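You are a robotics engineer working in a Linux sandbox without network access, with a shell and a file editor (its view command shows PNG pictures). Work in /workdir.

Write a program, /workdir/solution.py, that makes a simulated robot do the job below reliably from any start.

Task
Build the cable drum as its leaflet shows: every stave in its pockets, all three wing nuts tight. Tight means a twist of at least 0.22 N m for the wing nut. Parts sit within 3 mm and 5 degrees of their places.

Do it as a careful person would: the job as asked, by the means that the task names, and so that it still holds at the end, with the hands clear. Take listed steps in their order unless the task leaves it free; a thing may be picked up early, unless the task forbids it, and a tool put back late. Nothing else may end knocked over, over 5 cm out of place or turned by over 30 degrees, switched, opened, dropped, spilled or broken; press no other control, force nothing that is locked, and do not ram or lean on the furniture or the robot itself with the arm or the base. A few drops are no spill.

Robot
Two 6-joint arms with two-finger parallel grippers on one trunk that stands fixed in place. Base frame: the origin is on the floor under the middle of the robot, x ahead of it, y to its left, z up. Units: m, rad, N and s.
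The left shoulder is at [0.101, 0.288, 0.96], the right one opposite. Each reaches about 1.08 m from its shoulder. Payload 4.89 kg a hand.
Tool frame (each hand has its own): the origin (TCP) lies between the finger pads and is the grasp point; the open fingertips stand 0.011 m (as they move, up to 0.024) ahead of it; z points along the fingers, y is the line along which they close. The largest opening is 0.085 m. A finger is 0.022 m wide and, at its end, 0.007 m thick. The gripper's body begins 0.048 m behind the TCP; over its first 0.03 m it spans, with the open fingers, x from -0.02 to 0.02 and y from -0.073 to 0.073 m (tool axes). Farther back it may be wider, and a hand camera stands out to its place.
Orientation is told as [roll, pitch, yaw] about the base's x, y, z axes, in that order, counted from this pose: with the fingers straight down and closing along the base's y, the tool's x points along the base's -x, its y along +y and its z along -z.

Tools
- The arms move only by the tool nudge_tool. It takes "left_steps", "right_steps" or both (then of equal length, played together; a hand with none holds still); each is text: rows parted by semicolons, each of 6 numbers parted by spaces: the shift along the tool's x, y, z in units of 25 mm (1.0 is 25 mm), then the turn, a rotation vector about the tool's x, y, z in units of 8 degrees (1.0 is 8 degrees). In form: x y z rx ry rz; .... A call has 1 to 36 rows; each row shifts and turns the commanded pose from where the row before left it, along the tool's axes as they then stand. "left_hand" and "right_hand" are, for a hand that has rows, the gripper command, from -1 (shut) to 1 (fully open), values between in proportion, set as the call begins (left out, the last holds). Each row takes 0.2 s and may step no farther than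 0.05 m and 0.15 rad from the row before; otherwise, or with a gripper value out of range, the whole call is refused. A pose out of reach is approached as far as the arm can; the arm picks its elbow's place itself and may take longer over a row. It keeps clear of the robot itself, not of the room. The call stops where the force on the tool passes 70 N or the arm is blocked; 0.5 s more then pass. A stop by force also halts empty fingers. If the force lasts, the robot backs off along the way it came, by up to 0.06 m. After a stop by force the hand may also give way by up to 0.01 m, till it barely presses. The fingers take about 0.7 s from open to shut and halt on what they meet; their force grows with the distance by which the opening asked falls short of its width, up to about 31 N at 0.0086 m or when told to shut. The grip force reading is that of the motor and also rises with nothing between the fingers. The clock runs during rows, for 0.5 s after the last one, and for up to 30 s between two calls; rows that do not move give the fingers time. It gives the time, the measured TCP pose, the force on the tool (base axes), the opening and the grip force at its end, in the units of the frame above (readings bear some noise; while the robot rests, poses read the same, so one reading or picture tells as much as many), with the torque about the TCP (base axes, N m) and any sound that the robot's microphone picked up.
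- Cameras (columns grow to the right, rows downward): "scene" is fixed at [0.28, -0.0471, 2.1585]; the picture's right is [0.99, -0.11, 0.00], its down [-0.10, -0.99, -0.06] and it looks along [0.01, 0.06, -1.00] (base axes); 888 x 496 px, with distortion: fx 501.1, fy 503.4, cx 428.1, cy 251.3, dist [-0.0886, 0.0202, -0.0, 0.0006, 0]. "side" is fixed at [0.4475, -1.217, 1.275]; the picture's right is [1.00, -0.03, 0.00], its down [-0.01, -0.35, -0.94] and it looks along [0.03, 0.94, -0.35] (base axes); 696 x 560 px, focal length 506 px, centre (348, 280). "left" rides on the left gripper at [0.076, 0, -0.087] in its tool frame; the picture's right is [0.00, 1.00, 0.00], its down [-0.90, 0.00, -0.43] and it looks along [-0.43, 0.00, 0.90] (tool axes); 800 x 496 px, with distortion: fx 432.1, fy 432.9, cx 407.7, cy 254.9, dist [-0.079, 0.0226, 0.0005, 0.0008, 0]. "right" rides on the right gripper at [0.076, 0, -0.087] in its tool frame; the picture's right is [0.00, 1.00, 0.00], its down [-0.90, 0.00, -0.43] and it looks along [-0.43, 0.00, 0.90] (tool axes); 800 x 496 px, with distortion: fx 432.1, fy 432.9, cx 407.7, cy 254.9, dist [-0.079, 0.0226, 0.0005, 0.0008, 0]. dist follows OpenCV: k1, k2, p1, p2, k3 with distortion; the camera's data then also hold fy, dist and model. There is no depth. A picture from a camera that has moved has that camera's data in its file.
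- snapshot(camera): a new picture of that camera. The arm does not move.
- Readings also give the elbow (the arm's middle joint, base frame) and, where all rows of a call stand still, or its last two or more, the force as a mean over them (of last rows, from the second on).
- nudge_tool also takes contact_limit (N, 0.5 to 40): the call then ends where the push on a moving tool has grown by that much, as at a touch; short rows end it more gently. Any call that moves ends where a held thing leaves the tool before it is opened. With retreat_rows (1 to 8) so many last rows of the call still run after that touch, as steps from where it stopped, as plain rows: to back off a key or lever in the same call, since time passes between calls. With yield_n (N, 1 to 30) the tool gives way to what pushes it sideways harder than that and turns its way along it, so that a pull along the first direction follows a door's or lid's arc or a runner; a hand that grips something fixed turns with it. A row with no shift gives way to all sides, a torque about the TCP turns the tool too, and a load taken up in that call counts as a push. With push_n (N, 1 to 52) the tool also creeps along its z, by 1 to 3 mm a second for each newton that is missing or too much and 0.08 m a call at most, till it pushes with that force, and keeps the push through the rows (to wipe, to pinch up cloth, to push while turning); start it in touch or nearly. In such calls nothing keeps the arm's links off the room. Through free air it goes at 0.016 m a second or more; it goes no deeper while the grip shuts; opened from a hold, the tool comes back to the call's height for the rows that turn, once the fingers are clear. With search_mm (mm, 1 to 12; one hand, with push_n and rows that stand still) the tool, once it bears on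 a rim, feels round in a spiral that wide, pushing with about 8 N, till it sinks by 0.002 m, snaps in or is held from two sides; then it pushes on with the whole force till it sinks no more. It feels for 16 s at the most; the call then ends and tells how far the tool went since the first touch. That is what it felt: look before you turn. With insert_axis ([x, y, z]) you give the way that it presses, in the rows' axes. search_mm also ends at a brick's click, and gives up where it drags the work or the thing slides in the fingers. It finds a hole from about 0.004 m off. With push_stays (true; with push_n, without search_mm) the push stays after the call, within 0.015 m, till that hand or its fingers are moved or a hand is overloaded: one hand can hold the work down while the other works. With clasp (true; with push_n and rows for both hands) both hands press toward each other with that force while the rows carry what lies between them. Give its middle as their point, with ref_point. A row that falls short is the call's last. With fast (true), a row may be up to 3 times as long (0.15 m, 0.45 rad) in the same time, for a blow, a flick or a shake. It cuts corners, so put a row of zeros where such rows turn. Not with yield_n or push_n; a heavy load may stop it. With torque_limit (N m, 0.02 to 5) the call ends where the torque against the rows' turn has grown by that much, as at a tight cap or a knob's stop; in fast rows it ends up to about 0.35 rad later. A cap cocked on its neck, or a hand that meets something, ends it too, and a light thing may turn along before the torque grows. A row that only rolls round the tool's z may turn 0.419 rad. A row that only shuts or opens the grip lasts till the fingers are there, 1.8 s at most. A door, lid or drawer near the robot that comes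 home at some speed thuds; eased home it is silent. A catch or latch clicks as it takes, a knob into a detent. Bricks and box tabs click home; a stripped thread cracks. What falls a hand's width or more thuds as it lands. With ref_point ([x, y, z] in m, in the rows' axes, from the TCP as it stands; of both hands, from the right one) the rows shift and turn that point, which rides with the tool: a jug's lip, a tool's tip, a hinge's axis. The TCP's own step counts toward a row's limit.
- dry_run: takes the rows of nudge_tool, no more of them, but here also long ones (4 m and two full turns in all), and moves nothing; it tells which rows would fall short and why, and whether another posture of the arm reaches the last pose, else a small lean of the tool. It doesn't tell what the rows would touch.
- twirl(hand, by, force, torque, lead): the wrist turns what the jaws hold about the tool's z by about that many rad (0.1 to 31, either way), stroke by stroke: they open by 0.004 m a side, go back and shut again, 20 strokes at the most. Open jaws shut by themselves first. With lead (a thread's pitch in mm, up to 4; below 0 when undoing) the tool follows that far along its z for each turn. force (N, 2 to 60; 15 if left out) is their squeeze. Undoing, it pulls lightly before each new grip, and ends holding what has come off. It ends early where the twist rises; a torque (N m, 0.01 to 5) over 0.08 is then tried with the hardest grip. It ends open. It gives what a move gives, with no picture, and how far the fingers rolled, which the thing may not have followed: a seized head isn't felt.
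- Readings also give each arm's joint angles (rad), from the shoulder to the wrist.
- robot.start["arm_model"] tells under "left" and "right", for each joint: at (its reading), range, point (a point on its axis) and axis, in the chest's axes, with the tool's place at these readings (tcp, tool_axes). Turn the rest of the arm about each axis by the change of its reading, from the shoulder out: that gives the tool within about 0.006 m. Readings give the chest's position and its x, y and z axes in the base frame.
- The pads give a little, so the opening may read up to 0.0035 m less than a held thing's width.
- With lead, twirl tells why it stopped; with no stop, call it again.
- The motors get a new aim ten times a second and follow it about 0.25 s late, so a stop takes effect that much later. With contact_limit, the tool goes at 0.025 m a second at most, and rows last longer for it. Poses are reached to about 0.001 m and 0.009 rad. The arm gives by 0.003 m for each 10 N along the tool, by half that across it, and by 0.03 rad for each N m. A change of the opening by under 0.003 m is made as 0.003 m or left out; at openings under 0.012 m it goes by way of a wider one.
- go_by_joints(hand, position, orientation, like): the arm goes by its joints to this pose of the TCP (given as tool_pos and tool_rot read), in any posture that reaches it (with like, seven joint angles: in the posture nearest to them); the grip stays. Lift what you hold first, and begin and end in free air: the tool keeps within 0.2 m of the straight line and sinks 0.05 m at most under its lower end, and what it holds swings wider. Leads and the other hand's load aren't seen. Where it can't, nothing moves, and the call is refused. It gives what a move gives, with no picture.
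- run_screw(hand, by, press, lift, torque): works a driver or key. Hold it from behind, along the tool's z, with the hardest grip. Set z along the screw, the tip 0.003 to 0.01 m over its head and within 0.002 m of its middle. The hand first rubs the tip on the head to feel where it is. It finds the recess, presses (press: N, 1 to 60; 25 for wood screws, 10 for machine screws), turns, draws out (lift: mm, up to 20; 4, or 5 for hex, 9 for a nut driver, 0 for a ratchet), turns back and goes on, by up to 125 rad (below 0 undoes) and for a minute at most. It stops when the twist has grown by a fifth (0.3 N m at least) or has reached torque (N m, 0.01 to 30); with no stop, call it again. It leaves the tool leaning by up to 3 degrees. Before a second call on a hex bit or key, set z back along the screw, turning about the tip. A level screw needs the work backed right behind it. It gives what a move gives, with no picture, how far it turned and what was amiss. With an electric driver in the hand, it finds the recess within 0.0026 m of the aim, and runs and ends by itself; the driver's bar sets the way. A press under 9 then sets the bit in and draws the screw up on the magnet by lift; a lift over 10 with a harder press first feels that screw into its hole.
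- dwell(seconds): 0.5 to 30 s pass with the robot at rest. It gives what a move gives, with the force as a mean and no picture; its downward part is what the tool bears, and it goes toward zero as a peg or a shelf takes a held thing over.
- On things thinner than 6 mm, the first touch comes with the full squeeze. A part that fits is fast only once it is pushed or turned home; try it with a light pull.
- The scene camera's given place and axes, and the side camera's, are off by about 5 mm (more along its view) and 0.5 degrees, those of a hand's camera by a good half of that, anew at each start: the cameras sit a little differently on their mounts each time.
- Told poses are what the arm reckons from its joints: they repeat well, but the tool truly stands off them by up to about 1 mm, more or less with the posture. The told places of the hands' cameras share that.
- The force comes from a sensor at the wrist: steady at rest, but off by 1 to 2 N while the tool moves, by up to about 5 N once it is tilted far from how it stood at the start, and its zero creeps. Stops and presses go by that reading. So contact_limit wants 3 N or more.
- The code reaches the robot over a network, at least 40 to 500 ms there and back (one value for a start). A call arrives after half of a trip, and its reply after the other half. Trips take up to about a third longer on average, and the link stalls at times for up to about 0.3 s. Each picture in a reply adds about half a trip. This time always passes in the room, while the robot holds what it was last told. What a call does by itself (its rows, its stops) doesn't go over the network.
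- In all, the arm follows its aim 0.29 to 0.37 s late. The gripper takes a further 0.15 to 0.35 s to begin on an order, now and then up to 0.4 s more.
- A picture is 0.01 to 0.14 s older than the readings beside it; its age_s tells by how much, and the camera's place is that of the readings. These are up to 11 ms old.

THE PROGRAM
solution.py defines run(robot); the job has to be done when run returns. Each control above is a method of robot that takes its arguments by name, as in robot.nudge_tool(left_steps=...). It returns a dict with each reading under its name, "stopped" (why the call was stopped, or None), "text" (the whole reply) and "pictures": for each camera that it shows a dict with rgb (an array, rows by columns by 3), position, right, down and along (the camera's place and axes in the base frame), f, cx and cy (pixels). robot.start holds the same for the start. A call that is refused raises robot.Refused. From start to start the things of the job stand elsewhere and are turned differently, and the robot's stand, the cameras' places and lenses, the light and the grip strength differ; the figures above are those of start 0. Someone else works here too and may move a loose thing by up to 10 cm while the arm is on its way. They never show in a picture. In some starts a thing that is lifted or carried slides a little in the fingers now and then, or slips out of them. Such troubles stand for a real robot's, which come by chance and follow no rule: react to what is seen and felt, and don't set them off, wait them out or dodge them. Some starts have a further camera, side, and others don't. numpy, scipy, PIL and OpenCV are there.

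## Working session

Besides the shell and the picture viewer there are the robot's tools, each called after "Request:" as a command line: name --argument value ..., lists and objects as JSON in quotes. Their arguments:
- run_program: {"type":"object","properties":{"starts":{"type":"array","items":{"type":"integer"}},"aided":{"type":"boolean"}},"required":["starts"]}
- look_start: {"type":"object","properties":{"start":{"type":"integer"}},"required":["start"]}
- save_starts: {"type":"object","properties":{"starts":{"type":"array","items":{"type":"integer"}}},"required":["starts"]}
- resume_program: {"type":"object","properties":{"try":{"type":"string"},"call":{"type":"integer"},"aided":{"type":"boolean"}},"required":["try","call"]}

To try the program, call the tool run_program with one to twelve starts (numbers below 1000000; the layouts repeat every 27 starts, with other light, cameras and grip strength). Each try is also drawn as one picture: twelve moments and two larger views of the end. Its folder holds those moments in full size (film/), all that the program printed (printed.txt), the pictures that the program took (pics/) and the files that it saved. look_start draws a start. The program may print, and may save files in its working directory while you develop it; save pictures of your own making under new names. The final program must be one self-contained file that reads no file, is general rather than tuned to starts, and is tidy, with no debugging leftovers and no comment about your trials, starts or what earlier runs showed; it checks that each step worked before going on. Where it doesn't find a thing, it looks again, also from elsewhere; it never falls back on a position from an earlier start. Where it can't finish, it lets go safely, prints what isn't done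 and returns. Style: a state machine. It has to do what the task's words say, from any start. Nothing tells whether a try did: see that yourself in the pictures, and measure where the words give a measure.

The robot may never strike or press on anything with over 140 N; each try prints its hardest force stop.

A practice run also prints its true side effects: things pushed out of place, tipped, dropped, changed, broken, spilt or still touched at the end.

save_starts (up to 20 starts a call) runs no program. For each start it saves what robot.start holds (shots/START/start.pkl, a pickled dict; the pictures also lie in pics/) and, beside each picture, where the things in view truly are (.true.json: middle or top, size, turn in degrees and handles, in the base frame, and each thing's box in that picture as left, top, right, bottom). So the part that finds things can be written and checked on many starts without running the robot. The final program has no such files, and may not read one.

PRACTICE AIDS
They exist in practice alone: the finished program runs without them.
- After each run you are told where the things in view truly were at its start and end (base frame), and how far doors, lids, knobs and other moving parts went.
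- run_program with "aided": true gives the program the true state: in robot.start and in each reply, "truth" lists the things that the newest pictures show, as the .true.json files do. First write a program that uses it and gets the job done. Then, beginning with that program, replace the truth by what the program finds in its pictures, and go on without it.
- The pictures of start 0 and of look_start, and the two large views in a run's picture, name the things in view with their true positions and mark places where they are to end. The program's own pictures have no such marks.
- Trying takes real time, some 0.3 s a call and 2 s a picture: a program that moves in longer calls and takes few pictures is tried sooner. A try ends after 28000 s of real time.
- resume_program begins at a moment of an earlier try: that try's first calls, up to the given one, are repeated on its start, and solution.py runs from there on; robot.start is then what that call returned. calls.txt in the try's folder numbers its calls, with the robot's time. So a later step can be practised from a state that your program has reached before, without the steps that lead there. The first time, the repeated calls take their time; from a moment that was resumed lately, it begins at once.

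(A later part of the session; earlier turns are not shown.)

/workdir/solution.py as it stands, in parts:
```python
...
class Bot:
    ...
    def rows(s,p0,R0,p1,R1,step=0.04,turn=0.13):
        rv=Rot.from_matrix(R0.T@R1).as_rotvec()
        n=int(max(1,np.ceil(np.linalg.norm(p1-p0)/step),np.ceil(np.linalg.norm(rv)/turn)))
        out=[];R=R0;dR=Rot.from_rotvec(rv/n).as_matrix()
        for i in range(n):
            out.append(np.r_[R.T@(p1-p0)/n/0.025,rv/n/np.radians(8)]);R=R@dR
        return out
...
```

Request:
run_program --starts '[0]' --aided true

```text
start 0: the program ran to its end; ended at 24 s after 21 calls; force stops 0; side effects: none; picture: runs/003_start0/film.png
truly, at the start (base frame, m): bolted drum flange middle [0.794, -0.058, 0.806], turned 12.0 degrees; bushed drum flange middle [0.81, -0.355, 0.783], turned -90.0 degrees; drum stave middle [0.82, 0.163, 0.796], turned -90.0 degrees; drum stave middle [0.82, 0.235, 0.796], turned -90.0 degrees; drum stave middle [0.82, 0.307, 0.796], turned -90.0 degrees; drum stave middle [0.875, 0.163, 0.796], turned -90.0 degrees; drum stave middle [0.875, 0.235, 0.796], turned -90.0 degrees; drum stave middle [0.875, 0.307, 0.796], turned -90.0 degrees; drum stave middle [0.93, 0.163, 0.796], turned -90.0 degrees; drum stave middle [0.93, 0.235, 0.796], turned -90.0 degrees; drum stave middle [0.93, 0.307, 0.796], turned -90.0 degrees; thick washer middle [0.706, 0.179, 0.744], turned -144.0 degrees; thick washer middle [0.762, 0.193, 0.744], turned 95.0 degrees; thick washer middle [1.008, 0.323, 0.744], turned -87.0 degrees; wing nut middle [0.756, 0.272, 0.748], turned -17.0 degrees; wing nut middle [0.708, 0.351, 0.748], turned -126.0 degrees
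truly, at the end (base frame, m): bolted drum flange middle [0.794, -0.058, 0.806], turned 12.0 degrees; bushed drum flange middle [0.81, -0.355, 0.783], turned -90.0 degrees; drum stave middle [0.82, 0.163, 0.796], turned -90.0 degrees; drum stave middle [0.82, 0.235, 0.796], turned -90.0 degrees; drum stave middle [0.82, 0.307, 0.796], turned -90.0 degrees; drum stave middle [0.875, 0.163, 0.796], turned -90.0 degrees; drum stave middle [0.875, 0.235, 0.796], turned -90.0 degrees; drum stave middle [0.875, 0.307, 0.796], turned -90.0 degrees; drum stave middle [0.93, 0.163, 0.796], turned -90.0 degrees; drum stave middle [0.93, 0.235, 0.796], turned -90.0 degrees; drum stave middle [0.93, 0.307, 0.796], turned -90.0 degrees; thick washer middle [0.706, 0.179, 0.744], turned -144.0 degrees; thick washer middle [0.762, 0.193, 0.744], turned 95.0 degrees; wing nut middle [0.756, 0.272, 0.748], turned -17.0 degrees; wing nut middle [0.708, 0.351, 0.748], turned -126.0 degrees; wing nut middle [0.637, 0.148, 0.748], turned -95.0 degrees
 1.0999]
right_tool_rot: [0.003, 0.0, 0.0]
right_contact_force: [-0.5, 0.1, -0.2]
right_wrist_torque: [-0.02, -0.07, -0.01]
right_width: 0.0852
right_finger_force: 0.1
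right_joint angles: [-0.216, 0.079, 0.0, 1.599, 1.677, 1.567, -0.215]
right_elbow: [0.0941, -0.4198, 1.384]
right joints allow a turn about the tool's z of: [3.142, -2.793]
chest position: [-0.0, -0.0001, 0.96]
chest axes: [[1.0, -0.0001, 0.0], [0.0001, 1.0, 0.0], [0.0, 0.0, 1.0]]
left -> [0.9496 0.03   1.0038] got [0.9498, 0.0311, 1.0042] [0.003, -0.426, -0.002] F [0.6, -0.1, -1.1] w 0.0852 None [] t 6.6
clock: 6.6
left_tool_pos: [0.9498, 0.0311, 1.0042]
left_tool_rot: [0.003, -0.426, -0.002]
left_contact_force: [0.6, -0.1, -1.1]
left_wrist_torque: [0.0, 0.03, 0.03]
left_width: 0.0852
left_finger_force: 0.0
left_joint angles: [0.305, 1.168, 0.0, 0.253, 1.827, 1.698, 0.278]
left_elbow: [0.4311, 0.2961, 1.1271]
right_tool_pos: [0.6, -0.3997, 1.1]
right_tool_rot: [0.0, 0.0, 0.0]
right_contact_force: [-0.2, -0.4, 0.4]
right_wrist_torque: [0.05, -0.03, -0.01]
right_width: 0.0852
right_finger_force: 0.1
right_joint angles: [-0.213, 0.079, 0.0, 1.599, 1.677, 1.571, -0.213]
right_elbow: [0.0941, -0.4198, 1.384]
left joints allow a turn about the tool's z of: [3.316, -2.793]
chest position: [-0.0, -0.0001, 0.96]
chest axes: [[1.0, 0.0, 0.0], [0.0, 1.0, 0.0], [0.0, 0.0, 1.0]]
left -> [1.044  0.1    0.9402] got [0.9645, 0.0432, 0.9929] [-0.004, -0.415, 0.002] F [0.8, -0.1, -1.0] w 0.0852 None [] t 7.8
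left -> [ 1.044  -0.05    0.9402] got [0.9649, 0.0418, 0.9914] [-0.006, -0.417, 0.002] F [0.2, -0.2, -0.8] w 0.0852 None [] t 9.6
left -> [ 0.9848 -0.05    0.8963] got [0.9647, 0.0386, 0.9873] [-0.006, -0.417, 0.002] F [0.2, -0.2, -0.9] w 0.0852 None [] t 10.6
left -> [0.9848 0.1    0.8963] got [0.9718, 0.0674, 0.9468] [-0.005, -0.348, 0.002] F [0.5, 0.5, -1.2] w 0.0852 None [] t 12.0
left -> [0.8399 0.235  0.988 ] got [0.8397, 0.2351, 0.9877] [-0.002, 0.096, 0.0] F [0.0, 0.3, -0.5] w 0.0852 None [] t 14.0
left -> [ 0.798  -0.058   0.9512] got [0.812, 0.0491, 0.9639] [0.0, 0.202, 0.0] F [-0.5, -0.3, -0.1] w 0.0852 None [] t 16.1
left -> [0.7654 0.25   0.8328] got [0.7652, 0.2506, 0.833] [-0.002, 0.27, -0.002] F [-0.3, -0.7, 0.1] w 0.0852 None [] t 18.4
right -> [ 0.828  -0.355   0.9712] got [0.8284, -0.354, 0.9715] [0.0, 0.274, 0.0] F [0.0, -0.5, 0.1] w 0.0852 None [] t 20.5
right -> [ 0.6296 -0.355   0.8236] got [0.6303, -0.3557, 0.8229] [0.002, -0.953, -0.005] F [1.9, 0.8, 1.5] w 0.0852 None [] t 23.4
```

```bash
cd /workdir; ls runs/003_start0 runs/003_start0/*/; head -c 3000 runs/003_start0/printed.txt | tail -c 800; grep -n "dry_run" runs/003_start0/printed.txt; cat runs/003_start0/calls.txt | cut -c1-200 | head
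```

```text
runs/003_start0:
calls.txt
film
film.png
fl0.pkl
fl0.png
fl1.pkl
fl1.png
fl1side.pkl
fl1side.png
leaf0.pkl
leaf0.png
leaf1.pkl
leaf1.png
leaf2.pkl
leaf2.png
leaf3.pkl
leaf3.png
leaf4.pkl
leaf4.png
nuts.pkl
nuts.png
pics
printed.txt
rack.pkl
rack.png
solution.py

runs/003_start0/film/:
00_0s.png
01_0s.png
02_7s.png
03_7s.png
04_12s.png
05_12s.png
06_18s.png
07_18s.png
08_23s.png
09_23s.png
10_24s.png
11_24s.png

runs/003_start0/pics/:
000_left.json
000_left.png
000_right.json
000_right.png
000_scene.json
000_scene.png
000_side.json
000_side.png
004_left.json
004_left.png
006_left.json
006_left.png
008_left.json
008_left.png
010_left.json
010_left.png
013_left.json
013_left.png
015_left.json
015_left.png
017_left.json
017_left.png
020_left.json
020_left.png
022_right.json
022_right.png
025_right.json
025_right.png
38, 0.016, 0.021], 'yaw': -126.0, 'tilt': 90, 'foot_top_z': [0.74, 0.756]}]
['Refused', 'start']
right -> [ 0.6 -0.4  1.1] got [0.5999, -0.4004, 1.0999] [0.003, 0.0, 0.0] F [-0.5, 0.1, -0.2] w 0.0852 None [] t 2.1
clock: 2.1
left_tool_pos: [0.5314, 0.4278, 1.0569]
left_tool_rot: [0.0, 0.0, 0.0]
left_contact_force: [-0.1, 0.1, 0.0]
left_wrist_torque: [-0.03, -0.02, 0.0]
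left_width: 0.0852
left_finger_force: 0.0
left_joint angles: [-0.304, -0.072, 0.0, 1.862, 1.791, 1.571, -0.304]
left_elbow: [0.033, 0.4039, 1.3839]
right_tool_pos: [0.5999, -0.4004, 1.0999]
right_tool_rot: [0.003, 0.0, 0.0]
right_contact_force: [-0.5, 0.1, -0.2]
right_wrist_torque: [-0.02, -0.07, -0.01]
right_width: 0.0852
right_finger_force: 0.1
right_joint angles: [-0.216, 0.079, 0.0, 1.599, 1.677, 1.567, -0.215]
right_elb1 2.1 s nudge_tool
2 6.6 s nudge_tool
3 6.7 s snapshot
4 7.8 s nudge_tool
5 7.8 s snapshot
6 9.6 s nudge_tool
7 9.6 s snapshot
8 10.6 s nudge_tool
9 10.6 s snapshot
10 12.0 s nudge_tool
```

View /workdir/runs/003_start0/leaf0.png

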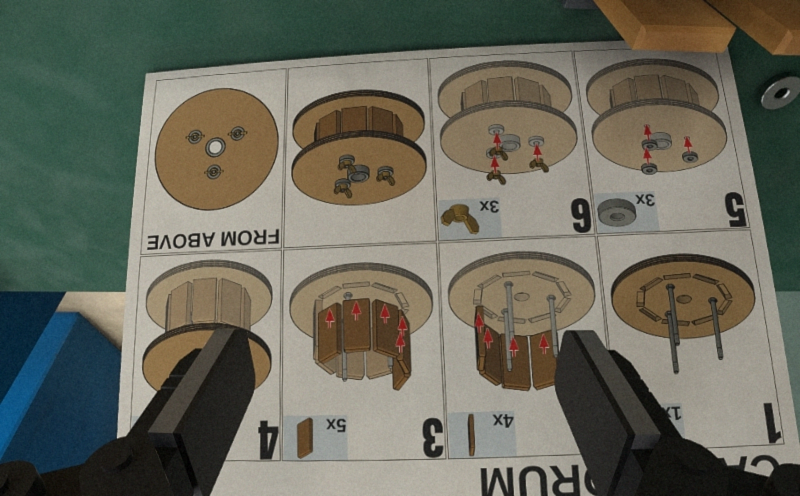

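```bash
cd /workdir; python3 -c "
import cv2,numpy as np
d='runs/003_start0/'
i=cv2.imread(d+'leaf4.png')[::-1,::-1]
cv2.imwrite('v/a.png',cv2.resize(i,None,fx=2.2,fy=2.2,interpolation=cv2.INTER_CUBIC))
ims=[cv2.imread(d+n+'.png') for n in ['rack','fl0','nuts','fl1']]
cv2.imwrite('v/b.png',np.vstack([np.hstack(ims[:2]),np.hstack(ims[2:])]))
"
```

```text
(no output)
```

View /workdir/v/a.png

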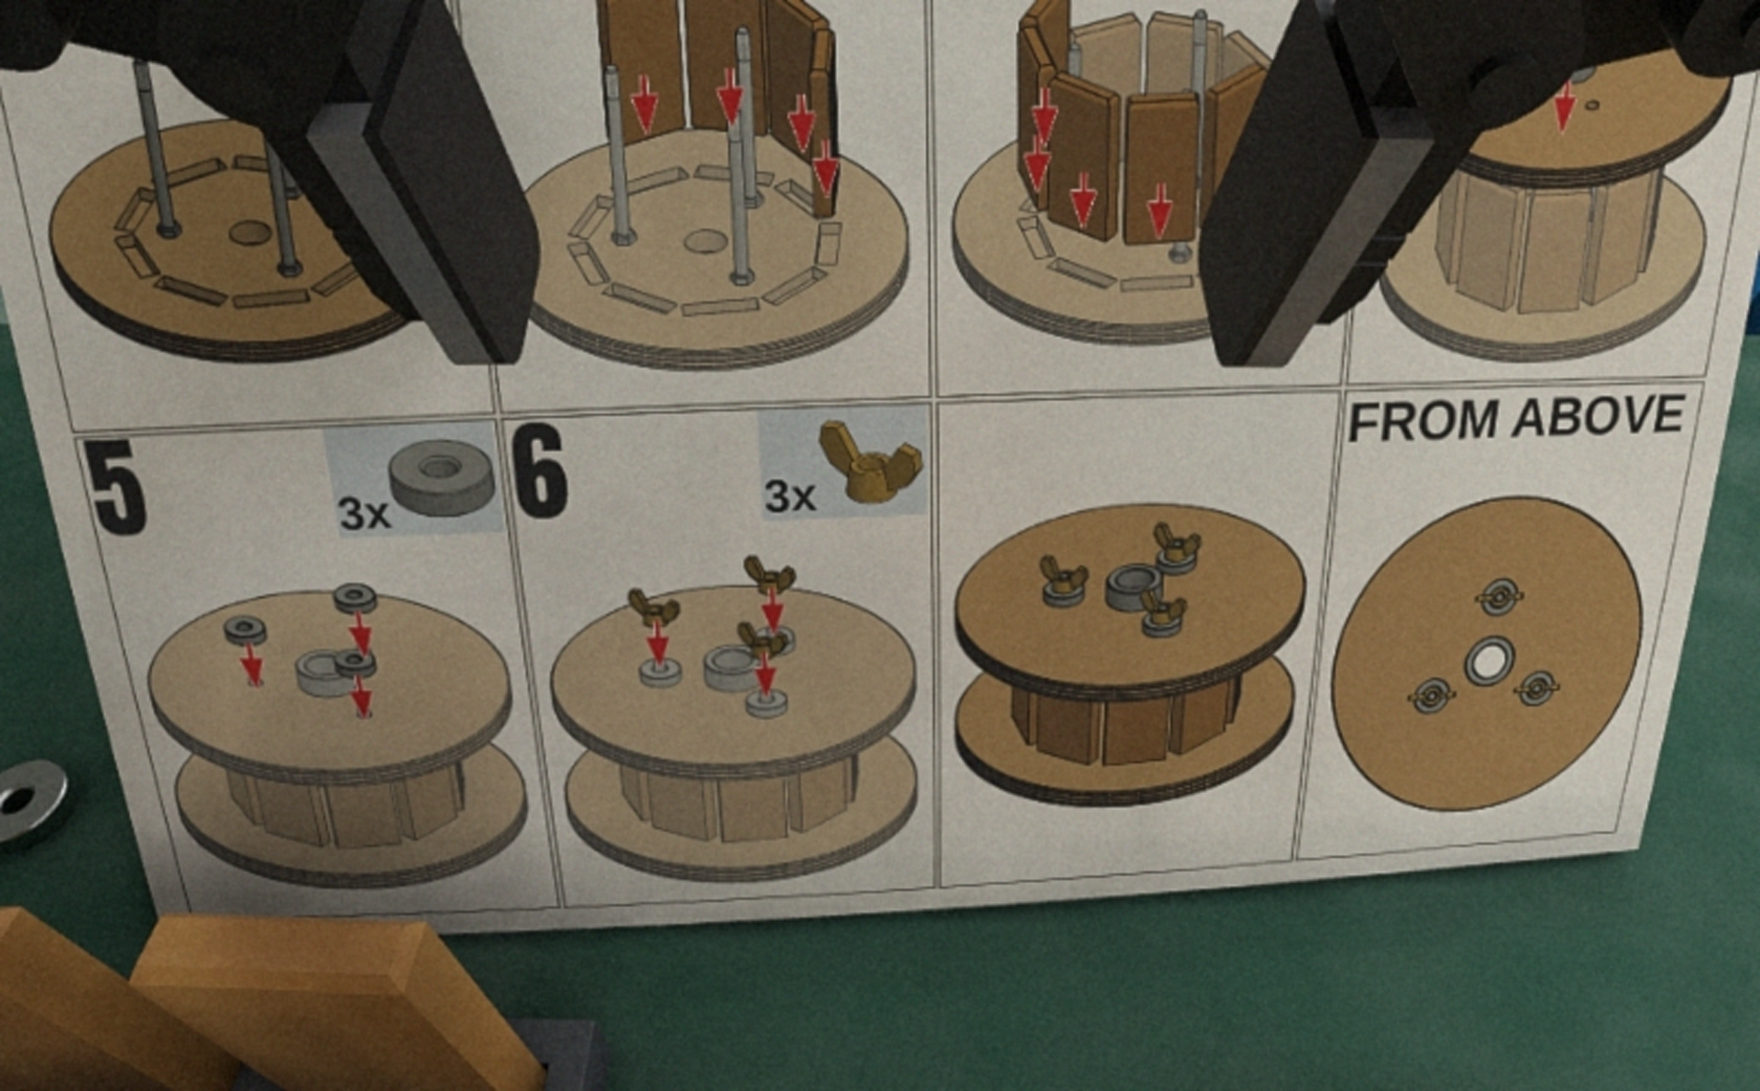

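View /workdir/v/b.png

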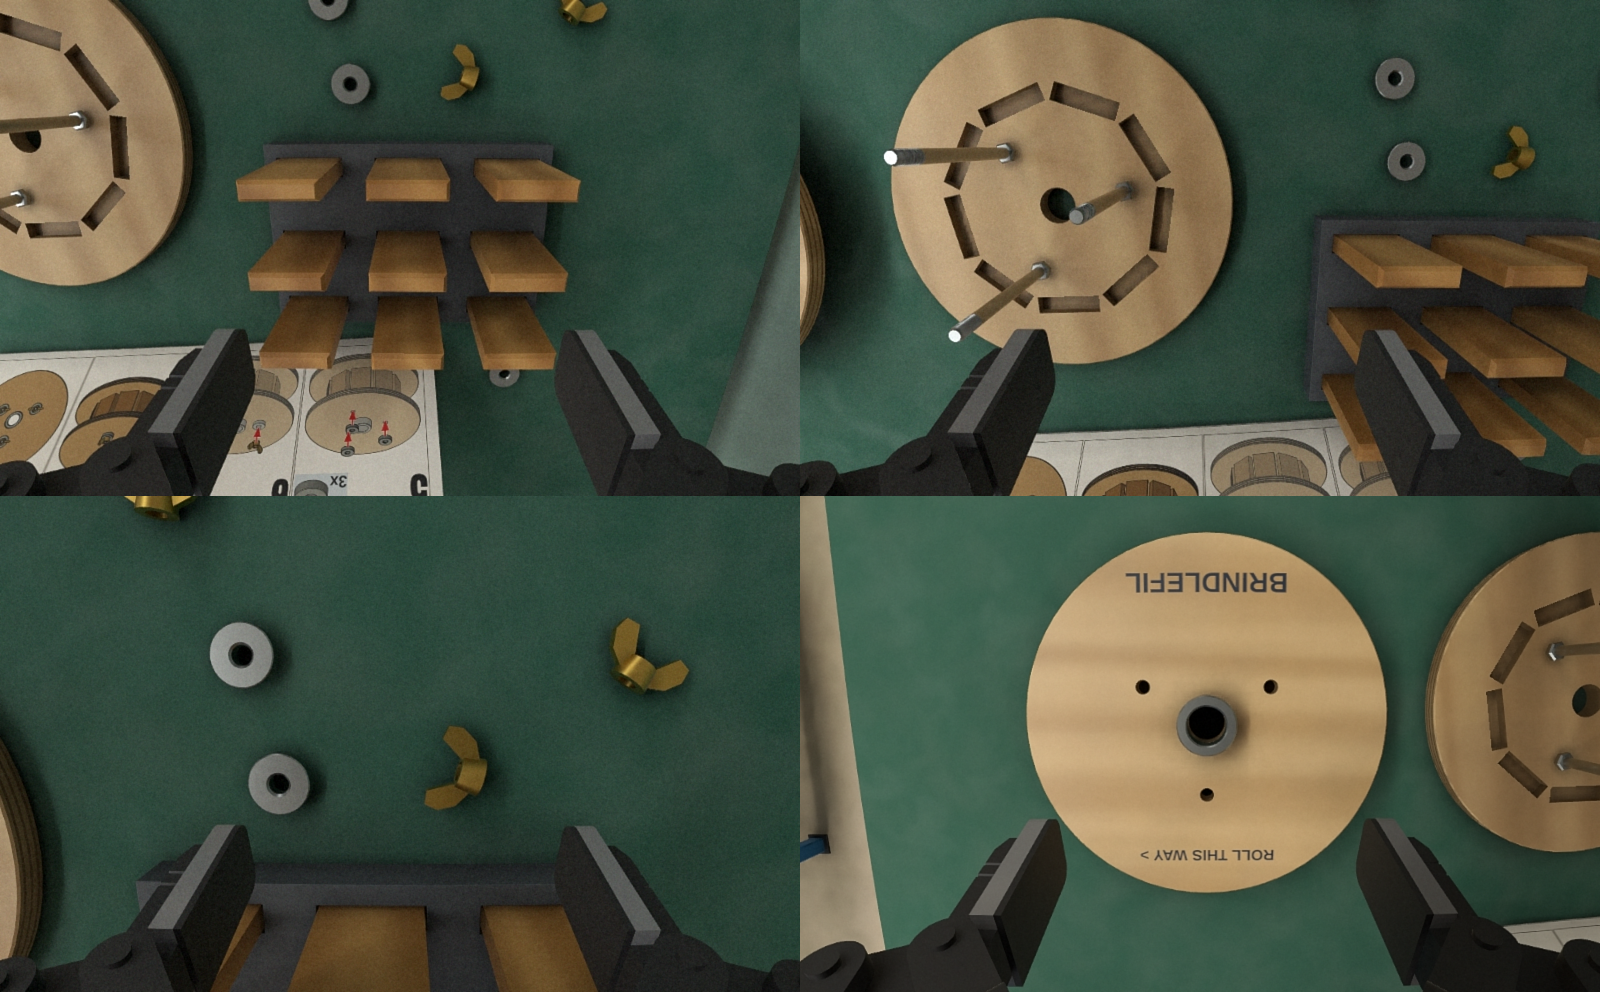

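View /workdir/runs/003_start0/fl1side.png

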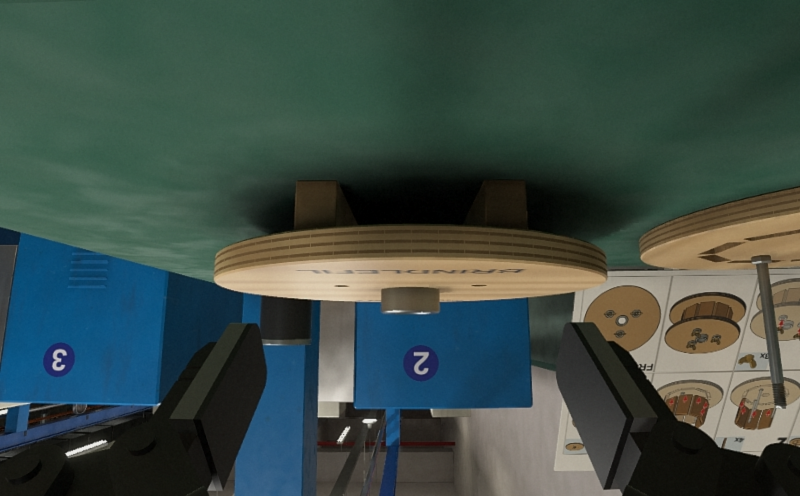

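```bash
cd /workdir; python3 - <<'E'
import pickle,numpy as np,cv2
from scipy.spatial.transform import Rotation as Rot
np.set_printoptions(precision=4,suppress=True,linewidth=200)
for s in [0,1,2,3,27,54]:
    d=pickle.load(open(f'shots/{s}/start.pkl','rb'))
    for h in ['left','right']:
        m=d['arm_model'][h];p=d['pictures'][h]
        A=np.array(m['tool_axes']).T; t=np.array(d[h+'_tool_pos'])
        print(s,h,A.T@(p['position']-t),A.T@p['right'],A.T@p['along'],p['f'],p['cx'],p['cy'],p['dist'][:2],p['rgb'].shape)
for s in [0,1]:
  d=pickle.load(open(f'shots/{s}/start.pkl','rb'))
  for h in ['left','right']:
    m=d['arm_model'][h]
    P=np.array(m['point']);A=np.array(m['axis']);tcp=np.array(m['tcp']);R=np.array(m['tool_axes']).T
    for j in range(6,-1,-1):
        if j==2: continue
        r=Rot.from_rotvec(-m['at'][j]*A[j]/np.linalg.norm(A[j])).as_matrix()
        c=P[j].copy()
        P[j+1:]=(P[j+1:]-c)@r.T+c;A[j+1:]=A[j+1:]@r.T;tcp=r@(tcp-c)+c;R=r@R
    print(h);print(np.c_[P,A]);print(tcp,R.T)
i=cv2.imread('shots/0/pics/000_side.png')[30:220,280:440]
j=cv2.imread('shots/15/pics/000_scene.png')[0:190,350:510]
cv2.imwrite('v/a.png',cv2.resize(np.hstack([i,j]),None,fx=4,fy=4,interpolation=cv2.INTER_CUBIC))
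E
```

```text
0 left [ 0.0768  0.001  -0.086 ] [ 0.0011  1.     -0.0018] [-0.4303  0.002   0.9026] 432.1 407.7 254.9 [-0.079   0.0226] (496, 800, 3)
0 right [ 0.076  -0.     -0.0867] [ 0.0012  1.     -0.0021] [-0.4303  0.0025  0.9026] 432.1 407.7 254.9 [-0.079   0.0226] (496, 800, 3)
1 left [ 0.0771  0.0005 -0.0863] [0.0003 1.     0.0007] [-0.4313 -0.0005  0.9022] 432.1 407.7 254.9 [-0.079   0.0226] (496, 800, 3)
1 right [ 0.0759  0.0003 -0.0865] [0.0004 1.     0.0005] [-0.4313 -0.0003  0.9022] 432.1 407.7 254.9 [-0.079   0.0226] (496, 800, 3)
2 left [ 0.0752 -0.0003 -0.0863] [0.0014 1.     0.001 ] [-0.4308 -0.0002  0.9025] 432.1 407.7 254.9 [-0.079   0.0226] (496, 800, 3)
2 right [ 0.0767  0.     -0.0864] [0.0014 1.     0.0011] [-0.4307 -0.0004  0.9025] 432.1 407.7 254.9 [-0.079   0.0226] (496, 800, 3)
3 left [ 0.0771  0.     -0.0864] [-0.0014  1.      0.0008] [-0.4285 -0.0014  0.9036] 432.1 407.7 254.9 [-0.079   0.0226] (496, 800, 3)
3 right [ 0.076   0.0002 -0.0865] [-0.0012  1.      0.0005] [-0.4288 -0.0009  0.9034] 432.1 407.7 254.9 [-0.079   0.0226] (496, 800, 3)
27 left [ 0.0773 -0.0008 -0.086 ] [ 0.      1.     -0.0011] [-0.4298  0.0011  0.9029] 432.1 407.7 254.9 [-0.079   0.0226] (496, 800, 3)
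27 right [ 0.0764  0.0005 -0.0865] [ 0.0001  1.     -0.001 ] [-0.43    0.0009  0.9028] 432.1 407.7 254.9 [-0.079   0.0226] (496, 800, 3)
54 left [ 0.0766 -0.0011 -0.0859] [-0.0012  1.      0.0006] [-0.4301 -0.001   0.9028] 432.1 407.7 254.9 [-0.079   0.0226] (496, 800, 3)
54 right [ 0.0765  0.0005 -0.0867] [-0.0009  1.      0.0005] [-0.4303 -0.0008  0.9027] 432.1 407.7 254.9 [-0.079   0.0226] (496, 800, 3)
left
[[ 0.06    0.42    0.      0.      0.     -1.    ]
 [ 0.06    0.282   0.      0.      1.      0.    ]
 [ 0.06    0.282   0.      0.      0.      0.    ]
 [ 0.06    0.413   0.425   0.      1.      0.    ]
 [ 0.0601  0.413   0.817  -0.     -1.     -0.    ]
 [ 0.0601  0.286   0.817   1.     -0.     -0.0002]
 [ 0.1601  0.1859  0.817   0.      1.      0.0001]]
[0.16   0.0439 0.817 ] [[-1.      0.      0.0002]
 [-0.0002  0.0001 -1.    ]
 [-0.     -1.     -0.0001]]
right
[[ 0.06   -0.42    0.      0.      0.      1.    ]
 [ 0.06   -0.282   0.      0.      1.0001  0.    ]
 [ 0.06   -0.282   0.      0.      0.      0.    ]
 [ 0.06   -0.413   0.425   0.      1.0001 -0.    ]
 [ 0.06   -0.4131  0.8169 -0.     -1.0001 -0.    ]
 [ 0.0601 -0.286   0.8169 -1.0001  0.     -0.    ]
 [ 0.1601 -0.1859  0.817   0.      1.     -0.    ]]
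[ 0.1601 -0.0439  0.8169] [[-1.      0.     -0.0001]
 [-0.0001  0.      1.    ]
 [ 0.      1.     -0.    ]]
left
[[ 0.06    0.42    0.      0.      0.     -1.    ]
 [ 0.06    0.282   0.     -0.0001  1.      0.    ]
 [ 0.06    0.282   0.      0.      0.      0.    ]
 [ 0.06    0.413   0.425  -0.0001  1.      0.    ]
 [ 0.0601  0.413   0.817   0.0001 -1.      0.    ]
 [ 0.0601  0.286   0.817   1.      0.0001 -0.0001]
 [ 0.1601  0.186   0.817  -0.      1.      0.    ]]
[0.16   0.0439 0.817 ] [[-1.     -0.0001  0.0001]
 [-0.0001  0.     -1.    ]
 [ 0.     -1.     -0.    ]]
right
[[ 0.06   -0.42    0.      0.      0.      1.    ]
 [ 0.06   -0.282   0.     -0.0001  1.      0.    ]
 [ 0.06   -0.282   0.      0.      0.      0.    ]
 [ 0.0601 -0.413   0.425  -0.0001  1.      0.    ]
 [ 0.0601 -0.413   0.817   0.0001 -1.     -0.    ]
 [ 0.0601 -0.2861  0.817  -1.     -0.0001 -0.0001]
 [ 0.16   -0.186   0.817  -0.0001  1.     -0.0001]]
[ 0.16  -0.044  0.817] [[-1.     -0.0001 -0.    ]
 [-0.      0.0001  1.    ]
 [-0.0001  1.     -0.0001]]
```

View /workdir/v/a.png

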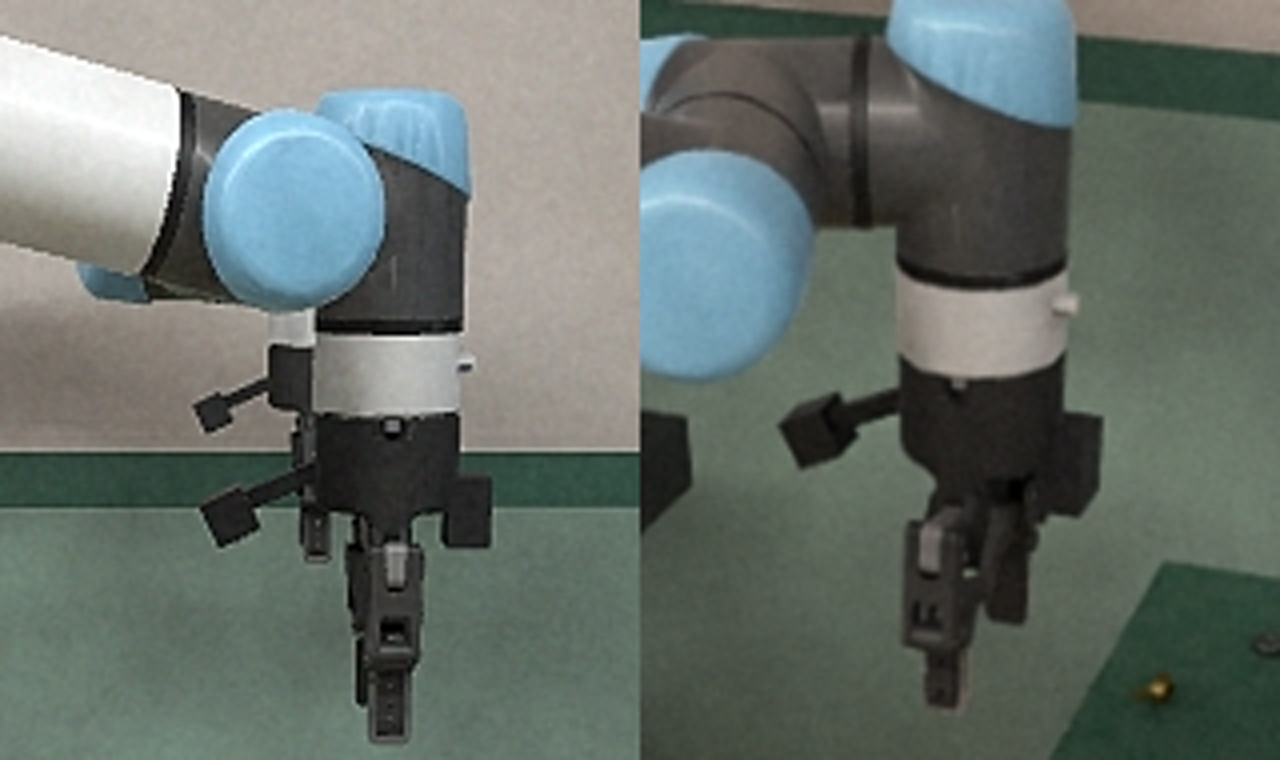

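```bash
cd /workdir; cat > dev/base.py <<'E'
import numpy as np, cv2, pickle, time
from scipy.spatial.transform import Rotation as Rot
np.set_printoptions(precision=4,suppress=True,linewidth=200)
DOWN=np.diag([-1.,1,-1])
def rot(v): return Rot.from_rotvec(np.asarray(v,float)).as_matrix()
def rx(a): return rot([a,0,0])
def ry(a): return rot([0,a,0])
def rz(a): return rot([0,0,a])
def wrap(a,p=2*np.pi): return (a+p/2)%p-p/2
def rpyR(r): return Rot.from_euler('xyz',r).as_matrix()@DOWN
def ori(yaw=0,tilt=0): return rz(yaw)@ry(-tilt)@DOWN
R0=np.array([[-1.,0,0],[0,0,1],[0,1,0]])
MIR=np.diag([1.,-1,1])
def ik(h,p,R):
    p=np.array(p,float)
    if h=='left': p=MIR@p;R=MIR@R@MIR
    w=p-0.242*R[:,2]-[0.06,-0.42,0.96]
    d=np.hypot(w[0],w[1]);q0=np.arctan2(w[1],w[0])-np.arcsin(0.134/d);r=np.sqrt(d*d-0.134**2)
    M=rz(-q0)@R@R0.T;z=M[:,1]
    q5=np.arccos(z[1]);psi=np.arctan2(-z[0],-z[2])
    N=rx(q5)@ry(-psi)@M;q6=np.arctan2(N[0,2],N[0,0])
    u,v=r-0.1*np.cos(psi),w[2]+0.1*np.sin(psi);L=np.hypot(u,v)
    q3=np.arccos(np.clip((L*L-0.425**2-0.392**2)/(2*0.425*0.392),-1,1))
    q1=np.arctan2(u,v)-np.arctan2(0.392*np.sin(q3),0.425+0.392*np.cos(q3))
    return np.array([q0,q1,0,q3,q1+q3-psi,q5,q6]),L
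def swing(a,b):
    c=np.cross(a,b);s=np.linalg.norm(c)
    return np.zeros(3) if s<1e-9 else c/s*np.arctan2(s,a@b)
class Bot:
    def __init__(s,robot):
        s.r=robot; s.last=robot.start; s.cmd={h:s.pose(h) for h in('left','right')}
    def pose(s,h): return np.array(s.last[h+'_tool_pos']), rpyR(s.last[h+'_tool_rot'])
    def leg(s,h,p0,Ra,p1,Rb,step=0.045,turn=0.14):
        sw=swing(Ra[:,2],Rb[:,2]);T=(rot(sw)@Ra).T@Rb;tw=np.arctan2(T[1,0],T[0,0])
        dq=(ik(h,p1,Rb)[0][6]-ik(h,p0,Ra)[0][6])*(1 if h=='right' else -1)
        tw+=2*np.pi*np.round((dq-tw)/(2*np.pi))
        n=int(max(1,np.ceil(np.linalg.norm(p1-p0)/step),np.ceil(np.hypot(np.linalg.norm(sw),tw)/turn)))
        return [(p0+(p1-p0)*t,rot(sw*t)@Ra@rz(tw*t)) for t in np.arange(1,n+1)/n]
    def play(s,h,poses,grip=None,quiet=False,**kw):
        while poses:
            p,R=s.cmd[h];rows=[]
            for q,Q in poses[:36]:
                rows.append(np.r_[R.T@(q-p)/0.025,Rot.from_matrix(R.T@Q).as_rotvec()/np.radians(8)]);p,R=q,Q
            poses=poses[36:]
            a={h+'_steps':';'.join(' '.join('%.5f'%v for v in r) for r in rows)}
            if grip is not None:a[h+'_hand']=grip
            s.last=s.r.nudge_tool(**a,**kw)
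            s.cmd[h]=s.pose(h) if s.last['stopped'] else (p,R)
            if s.last['stopped']:break
        mp,mR=s.pose(h)
        if not quiet: print(h[0],'->',p,'err mm',((mp-p)*1000).round(1),'mrad',(Rot.from_matrix(mR@R.T).as_rotvec()*1000).round(0),'F',s.last[h+'_contact_force'],'T',s.last[h+'_wrist_torque'],'w',s.last[h+'_width'],s.last[h+'_finger_force'],s.last['stopped'],'t',s.last['clock'])
        return s.last
    def move(s,h,p,R=None,grip=None,step=0.045,still=1,**kw):
        p0,Ra=s.cmd[h];p=np.array(p,float)
        if R is None:R=Ra
        q,L=ik(h,p,R)
        if L>0.812 or abs(q[6])>3.03: print('!! reach',L,q)
        return s.play(h,s.leg(h,p0,Ra,p,R,step)+[(p,R)]*still,grip,**kw)
    def by(s,h,d,**kw): return s.move(h,s.cmd[h][0]+d,**kw)
    def grip(s,h,w,n=5,**kw): return s.play(h,[s.cmd[h]]*n,grip=float(np.clip(w/0.085*2-1,-1,1)),**kw)
    def snap(s,cam,name=None):
        r=s.r.snapshot(camera=cam)
        p=r['pictures'][cam]
        if name:
            pickle.dump({'pic':p,'truth':r.get('truth'),'read':{k:v for k,v in r.items() if k not in('pictures',)},'last':{k:v for k,v in s.last.items() if k not in('pictures',)}},open(name+'.pkl','wb'))
            cv2.imwrite(name+'.png',p['rgb'][:,:,::-1])
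        return p
    def look(s,h,target,dist,tilt,yaw=0,grip=None,name=None):
        R=ori(yaw,tilt)
        along=R@np.array([-0.43,0,0.9025])
        p=np.array(target)-along*dist-R@np.array([0.076,0,-0.087])
        s.move(h,p,R,grip=grip,still=2)
        if name:s.snap(h,name)
E
python3 - <<'E'
exec(open('/workdir/dev/base.py').read())
print(ik('left',[0.5314,0.4278,1.0568],DOWN),ik('right',[0.5386,-0.1556,1.0489],DOWN))
print(ik('left',[0.9498, 0.0311, 1.0042],rpyR([0.003, -0.426, -0.002])))
for h in ['left','right']: print(ik(h,[0.7,0,0.9],DOWN)[0][6],ik(h,[0.7,0,0.9],DOWN@rz(0.3))[0][6])
E
cat dev/base.py > solution.py; cat >> solution.py <<'E'
def run(robot):
    b=Bot(robot);d=np.radians
    t0=time.time()
    b.move('left',[0.55,0.35,1.1],ori())
    C=[0.794,-0.058,0.76]
    for i,(yaw,tilt,dist) in enumerate([(0,-10,0.32),(0,0,0.27),(90,0,0.3),(-90,0,0.3),(150,-5,0.3),(0,30,0.3),(-60,25,0.28),(-120,10,0.28)]):
        b.look('right',C,dist,d(tilt),d(yaw),name='fR%d'%i)
    b.look('right',[0.81,-0.355,0.78],0.27,0,0,name='top0')
    b.look('right',[0.81,-0.355,0.78],0.2,0,d(-90),name='top1')
    b.look('right',[0.81,-0.355,0.78],0.15,d(10),d(90),name='top2')
    b.move('right',[0.55,-0.4,1.05],ori())
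    for i,(yaw,tilt,dist) in enumerate([(0,0,0.3),(90,0,0.25),(-90,0,0.25),(0,30,0.25)]):
        b.look('left',[0.84,0.235,0.82],dist,d(tilt),d(yaw),name='st%d'%i)
    N=[0.637,0.148,0.748]
    b.move('left',[0.64,0.148,0.95],ori())
    for i,(yaw,tilt,dist) in enumerate([(0,-20,0.14),(0,10,0.14),(90,10,0.14),(-90,10,0.14),(0,45,0.16),(-130,0,0.14)]):
        b.look('left',N,dist,d(tilt),d(yaw),name='nut%d'%i)
    b.look('left',[0.706,0.179,0.748],0.14,d(-20),0,name='w0')
    b.look('left',[0.706,0.179,0.748],0.15,d(20),0,name='w1')
    b.move('left',[0.55,0.35,1.05],ori())
    b.look('right',[0.75,-0.058,0.86],0.2,d(45),0,name='bolt0')
    print('real',time.time()-t0)
E
```

```text
(array([-0.3047, -0.0721,  0.    ,  1.8618,  1.7896,  1.5708, -0.3047]), np.float64(0.4885735162732876)) (array([0.2571, 0.1153, 0.    , 1.6905, 1.8058, 1.5708, 0.2571]), np.float64(0.5426633446174065))
(array([0.3053, 1.1672, 0.    , 0.2552, 1.8302, 1.6974, 0.2778]), np.float64(0.8103688378081543))
0.404802308886196 0.10480230888619599
0.404802308886196 0.7048023088861961
```

Request:
run_program --starts '[0]' --aided true

```text
start 0: the program ran to its end; ended at 100 s after 52 calls; force stops 0; side effects: none; picture: runs/004_start0/film.png
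truly, at the start (base frame, m): bolted drum flange middle [0.794, -0.058, 0.806], turned 12.0 degrees; bushed drum flange middle [0.81, -0.355, 0.783], turned -90.0 degrees; drum stave middle [0.82, 0.163, 0.796], turned -90.0 degrees; drum stave middle [0.82, 0.235, 0.796], turned -90.0 degrees; drum stave middle [0.82, 0.307, 0.796], turned -90.0 degrees; drum stave middle [0.875, 0.163, 0.796], turned -90.0 degrees; drum stave middle [0.875, 0.235, 0.796], turned -90.0 degrees; drum stave middle [0.875, 0.307, 0.796], turned -90.0 degrees; drum stave middle [0.93, 0.163, 0.796], turned -90.0 degrees; drum stave middle [0.93, 0.235, 0.796], turned -90.0 degrees; drum stave middle [0.93, 0.307, 0.796], turned -90.0 degrees; thick washer middle [0.706, 0.179, 0.744], turned -144.0 degrees; thick washer middle [0.762, 0.193, 0.744], turned 95.0 degrees; thick washer middle [1.008, 0.323, 0.744], turned -87.0 degrees; wing nut middle [0.756, 0.272, 0.748], turned -17.0 degrees; wing nut middle [0.708, 0.351, 0.748], turned -126.0 degrees
truly, at the end (base frame, m): bolted drum flange middle [0.794, -0.058, 0.806], turned 12.0 degrees; bushed drum flange middle [0.81, -0.355, 0.783], turned -90.0 degrees; drum stave middle [0.82, 0.163, 0.796], turned -90.0 degrees; drum stave middle [0.82, 0.235, 0.796], turned -90.0 degrees; drum stave middle [0.82, 0.307, 0.796], turned -90.0 degrees; drum stave middle [0.875, 0.163, 0.796], turned -90.0 degrees; drum stave middle [0.875, 0.235, 0.796], turned -90.0 degrees; drum stave middle [0.875, 0.307, 0.796], turned -90.0 degrees; drum stave middle [0.93, 0.163, 0.796], turned -90.0 degrees; drum stave middle [0.93, 0.235, 0.796], turned -90.0 degrees; drum stave middle [0.93, 0.307, 0.796], turned -90.0 degrees; thick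 washer middle [0.706, 0.179, 0.744], turned -144.0 degrees; thick washer middle [0.762, 0.193, 0.744], turned 95.0 degrees; thick washer middle [1.008, 0.323, 0.744], turned -87.0 degrees; wing nut middle [0.756, 0.272, 0.748], turned -17.0 degrees; wing nut middle [0.708, 0.351, 0.748], turned -126.0 degrees
.81   -0.345   0.8735] err mm [33.9  2.8  3.1] mrad [-22. -18. 133.] F [-0.3, -0.4, 0.1] T [0.06, -0.05, 0.0] w 0.0852 0.0 None t 40.1
r -> [ 0.81   -0.3521  0.8296] err mm [36.2  2.8  3.1] mrad [-19. -20. 133.] F [-0.1, -0.6, 0.7] T [0.08, -0.03, -0.01] w 0.0852 0.1 None t 45.8
r -> [ 0.55 -0.4   1.05] err mm [ 40.5 -28.6  -0.8] mrad [-20. -20. 133.] F [0.2, 0.1, 0.7] T [-0.01, 0.03, -0.01] w 0.0852 0.0 None t 49.2
l -> [0.787  0.235  1.0037] err mm [-0.2  0.4 -1. ] mrad [0. 0. 0.] F [0.0, 0.0, -0.7] T [-0.01, -0.01, 0.0] w 0.0852 0.1 None t 51.6
l -> [0.84   0.2035 0.9586] err mm [ 0.2  0.9 -1.5] mrad [1. 3. 0.] F [0.1, -0.2, -0.8] T [0.02, 0.02, 0.0] w 0.0852 0.1 None t 55.2
l -> [0.84   0.2665 0.9586] err mm [ 0.7  0.4 -1. ] mrad [-2.  3. -1.] F [0.0, 0.3, -1.0] T [-0.05, -0.01, 0.0] w 0.0852 0.1 None t 61.0
l -> [0.7434 0.235  0.9243] err mm [ 0.2  0.8 -0.9] mrad [2. 2. 3.] F [0.3, -0.5, -1.4] T [0.06, -0.03, 0.06] w 0.0852 0.1 None t 64.5
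l -> [0.64  0.148 0.95 ] err mm [-0.3  0.3 -0.7] mrad [ 0. -2.  3.] F [0.1, 0.3, -0.3] T [-0.03, 0.02, -0.01] w 0.0852 0.1 None t 66.3
l -> [0.6653 0.148  0.7796] err mm [ 0.1  0.1 -1.1] mrad [ 1. -0.  2.] F [-0.6, -0.1, -0.1] T [0.02, -0.09, -0.02] w 0.0852 0.1 None t 68.2
l -> [0.6457 0.148  0.7895] err mm [ 0.7  0.3 -0.9] mrad [-0.  4.  2.] F [0.4, 0.1, -0.7] T [-0.03, 0.05, 0.01] w 0.0852 0.1 None t 70.1
l -> [0.637  0.1567 0.7895] err mm [ 0.2  0.1 -0.6] mrad [ 3.  2. -3.] F [0.9, -0.5, -0.3] T [0.07, 0.15, 0.02] w 0.0852 0.0 None t 73.7
l -> [0.637  0.1393 0.7895] err mm [ 0.3  0.4 -1.8] mrad [ 4. -3. -5.] F [-0.3, 0.2, -0.5] T [-0.05, -0.03, 0.01] w 0.0852 0.0 None t 79.5
l -> [0.6015 0.148  0.7937] err mm [ 0.6  0.7 -1.5] mrad [ 2.  0. -3.] F [1.8, -0.7, -1.9] T [0.07, 0.03, 0.11] w 0.0852 0.1 None t 83.2
l -> [0.6268 0.1359 0.7873] err mm [ 0.6  0.5 -1.7] mrad [ 4. -2. -0.] F [-0.5, 0.3, -0.2] T [-0.04, -0.07, 0.0] w 0.0852 0.1 None t 88.0
l -> [0.7343 0.179  0.7796] err mm [ 0.6  0.1 -1.4] mrad [ 2. -3. -5.] F [-0.5, -0.1, -0.1] T [0.03, -0.07, -0.04] w 0.0852 0.1 None t 92.5
l -> [0.7003 0.179  0.7974] err mm [ 0.9  0.7 -1.3] mrad [-0. -2. -4.] F [0.3, 0.0, -0.8] T [0.0, 0.02, 0.02] w 0.0852 0.0 None t 94.7
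l -> [0.55 0.35 1.05] err mm [ 0.5  1.  -1.4] mrad [ 0. -3.  3.] F [1.0, -0.4, -0.9] T [0.07, 0.15, -0.01] w 0.0852 0.1 None t 97.3
r -> [ 0.6768 -0.058   0.919 ] err mm [ -3.7 -17.3  -4.9] mrad [-22. -17. 139.] F [1.5, 0.9, 1.3] T [-0.04, 0.19, -0.08] w 0.0852 0.1 None t 100.1
real 210.26258516311646
```

```bash
cd /workdir; ls runs; cut -c1-150 runs/004*/printed.txt
```

```text
003_start0
004_start0
l -> [0.55 0.35 1.1 ] err mm [ 0.1  0.  -0.2] mrad [2. 0. 0.] F [-0.4, -0.4, -0.1] T [0.05, -0.05, 0.0] w 0.0852 0.0 None t 1.5
r -> [ 0.7684 -0.058   0.9694] err mm [ 0.   0.4 -0.2] mrad [ 0. -4.  0.] F [-0.2, 0.2, -0.2] T [-0.05, -0.03, -0.02] w 0.0852 0.0 None t 3.8
r -> [ 0.7539 -0.058   0.9167] err mm [ 0.   0.4 -0.1] mrad [-2.  2.  1.] F [0.2, -0.2, 0.0] T [0.04, 0.03, 0.0] w 0.0852 0.0 None t 5.3
r -> [ 0.794  -0.111   0.9438] err mm [-0.1  0.2  0.3] mrad [ 2.  2. -4.] F [-0.4, 0.0, 0.2] T [-0.02, -0.05, -0.01] w 0.0852 0.1 None t 8.9
r -> [ 0.794  -0.005   0.9438] err mm [0.2 0.2 0.8] mrad [-2.  2. -0.] F [-0.6, -0.8, 0.7] T [0.1, -0.1, 0.0] w 0.0852 0.2 None t 14.7
r -> [ 0.8259 -0.0764  0.9477] err mm [-0.1 -0.1  0.3] mrad [ 2. -2. -4.] F [0.1, -0.5, 0.3] T [0.07, 0.01, -0.01] w 0.0852 0.1 None t 21.8
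r -> [ 0.6562 -0.058   0.8926] err mm [-0.1 -0.4  0.7] mrad [-2. -1.  1.] F [0.9, 0.3, 0.6] T [0.01, 0.1, 0.0] w 0.0852 0.1 None t 27.0
r -> [0.7389 0.0375 0.8914] err mm [-0.6  0.1  1. ] mrad [0. 0. 0.] F [0.3, 0.0, -0.6] T [-0.04, 0.0, -0.03] w 0.0852 0.0 None t 29.8
!! reach 0.8331983716312077 [0.3809 1.3191 0.     0.     1.1813 1.6783 2.4827]
r -> [0.8302 0.0048 0.9155] err mm [-12.7   3.   -2.9] mrad [-16. -20. 136.] F [0.0, -0.3, -0.4] T [0.01, 0.02, -0.03] w 0.0852 0.0 None t 32.1
r -> [ 0.7699 -0.355   0.9367] err mm [34.7 -1.5  3.4] mrad [-20. -17. 138.] F [-0.2, -0.2, 0.4] T [0.0, -0.01, -0.01] w 0.0852 0.1 None t 36.5
r -> [ 0.81   -0.345   0.8735] err mm [33.9  2.8  3.1] mrad [-22. -18. 133.] F [-0.3, -0.4, 0.1] T [0.06, -0.05, 0.0] w 0.0852 0.0 None t 40.1
r -> [ 0.81   -0.3521  0.8296] err mm [36.2  2.8  3.1] mrad [-19. -20. 133.] F [-0.1, -0.6, 0.7] T [0.08, -0.03, -0.01] w 0.0852 0.1 None t 45.8
r -> [ 0.55 -0.4   1.05] err mm [ 40.5 -28.6  -0.8] mrad [-20. -20. 133.] F [0.2, 0.1, 0.7] T [-0.01, 0.03, -0.01] w 0.0852 0.0 None t 49.2
l -> [0.787  0.235  1.0037] err mm [-0.2  0.4 -1. ] mrad [0. 0. 0.] F [0.0, 0.0, -0.7] T [-0.01, -0.01, 0.0] w 0.0852 0.1 None t 51.6
l -> [0.84   0.2035 0.9586] err mm [ 0.2  0.9 -1.5] mrad [1. 3. 0.] F [0.1, -0.2, -0.8] T [0.02, 0.02, 0.0] w 0.0852 0.1 None t 55.2
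l -> [0.84   0.2665 0.9586] err mm [ 0.7  0.4 -1. ] mrad [-2.  3. -1.] F [0.0, 0.3, -1.0] T [-0.05, -0.01, 0.0] w 0.0852 0.1 None t 61.0
l -> [0.7434 0.235  0.9243] err mm [ 0.2  0.8 -0.9] mrad [2. 2. 3.] F [0.3, -0.5, -1.4] T [0.06, -0.03, 0.06] w 0.0852 0.1 None t 64.5
l -> [0.64  0.148 0.95 ] err mm [-0.3  0.3 -0.7] mrad [ 0. -2.  3.] F [0.1, 0.3, -0.3] T [-0.03, 0.02, -0.01] w 0.0852 0.1 None t 66.3
l -> [0.6653 0.148  0.7796] err mm [ 0.1  0.1 -1.1] mrad [ 1. -0.  2.] F [-0.6, -0.1, -0.1] T [0.02, -0.09, -0.02] w 0.0852 0.1 None t 68.2
l -> [0.6457 0.148  0.7895] err mm [ 0.7  0.3 -0.9] mrad [-0.  4.  2.] F [0.4, 0.1, -0.7] T [-0.03, 0.05, 0.01] w 0.0852 0.1 None t 70.1
l -> [0.637  0.1567 0.7895] err mm [ 0.2  0.1 -0.6] mrad [ 3.  2. -3.] F [0.9, -0.5, -0.3] T [0.07, 0.15, 0.02] w 0.0852 0.0 None t 73.7
l -> [0.637  0.1393 0.7895] err mm [ 0.3  0.4 -1.8] mrad [ 4. -3. -5.] F [-0.3, 0.2, -0.5] T [-0.05, -0.03, 0.01] w 0.0852 0.0 None t 79.5
l -> [0.6015 0.148  0.7937] err mm [ 0.6  0.7 -1.5] mrad [ 2.  0. -3.] F [1.8, -0.7, -1.9] T [0.07, 0.03, 0.11] w 0.0852 0.1 None t 83.2
l -> [0.6268 0.1359 0.7873] err mm [ 0.6  0.5 -1.7] mrad [ 4. -2. -0.] F [-0.5, 0.3, -0.2] T [-0.04, -0.07, 0.0] w 0.0852 0.1 None t 88.0
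l -> [0.7343 0.179  0.7796] err mm [ 0.6  0.1 -1.4] mrad [ 2. -3. -5.] F [-0.5, -0.1, -0.1] T [0.03, -0.07, -0.04] w 0.0852 0.1 None t 92.5
l -> [0.7003 0.179  0.7974] err mm [ 0.9  0.7 -1.3] mrad [-0. -2. -4.] F [0.3, 0.0, -0.8] T [0.0, 0.02, 0.02] w 0.0852 0.0 None t 94.7
l -> [0.55 0.35 1.05] err mm [ 0.5  1.  -1.4] mrad [ 0. -3.  3.] F [1.0, -0.4, -0.9] T [0.07, 0.15, -0.01] w 0.0852 0.1 None t 97.3
r -> [ 0.6768 -0.058   0.919 ] err mm [ -3.7 -17.3  -4.9] mrad [-22. -17. 139.] F [1.5, 0.9, 1.3] T [-0.04, 0.19, -0.08] w 0.0852 0.1 None t 100.1
real 210.26258516311646
```

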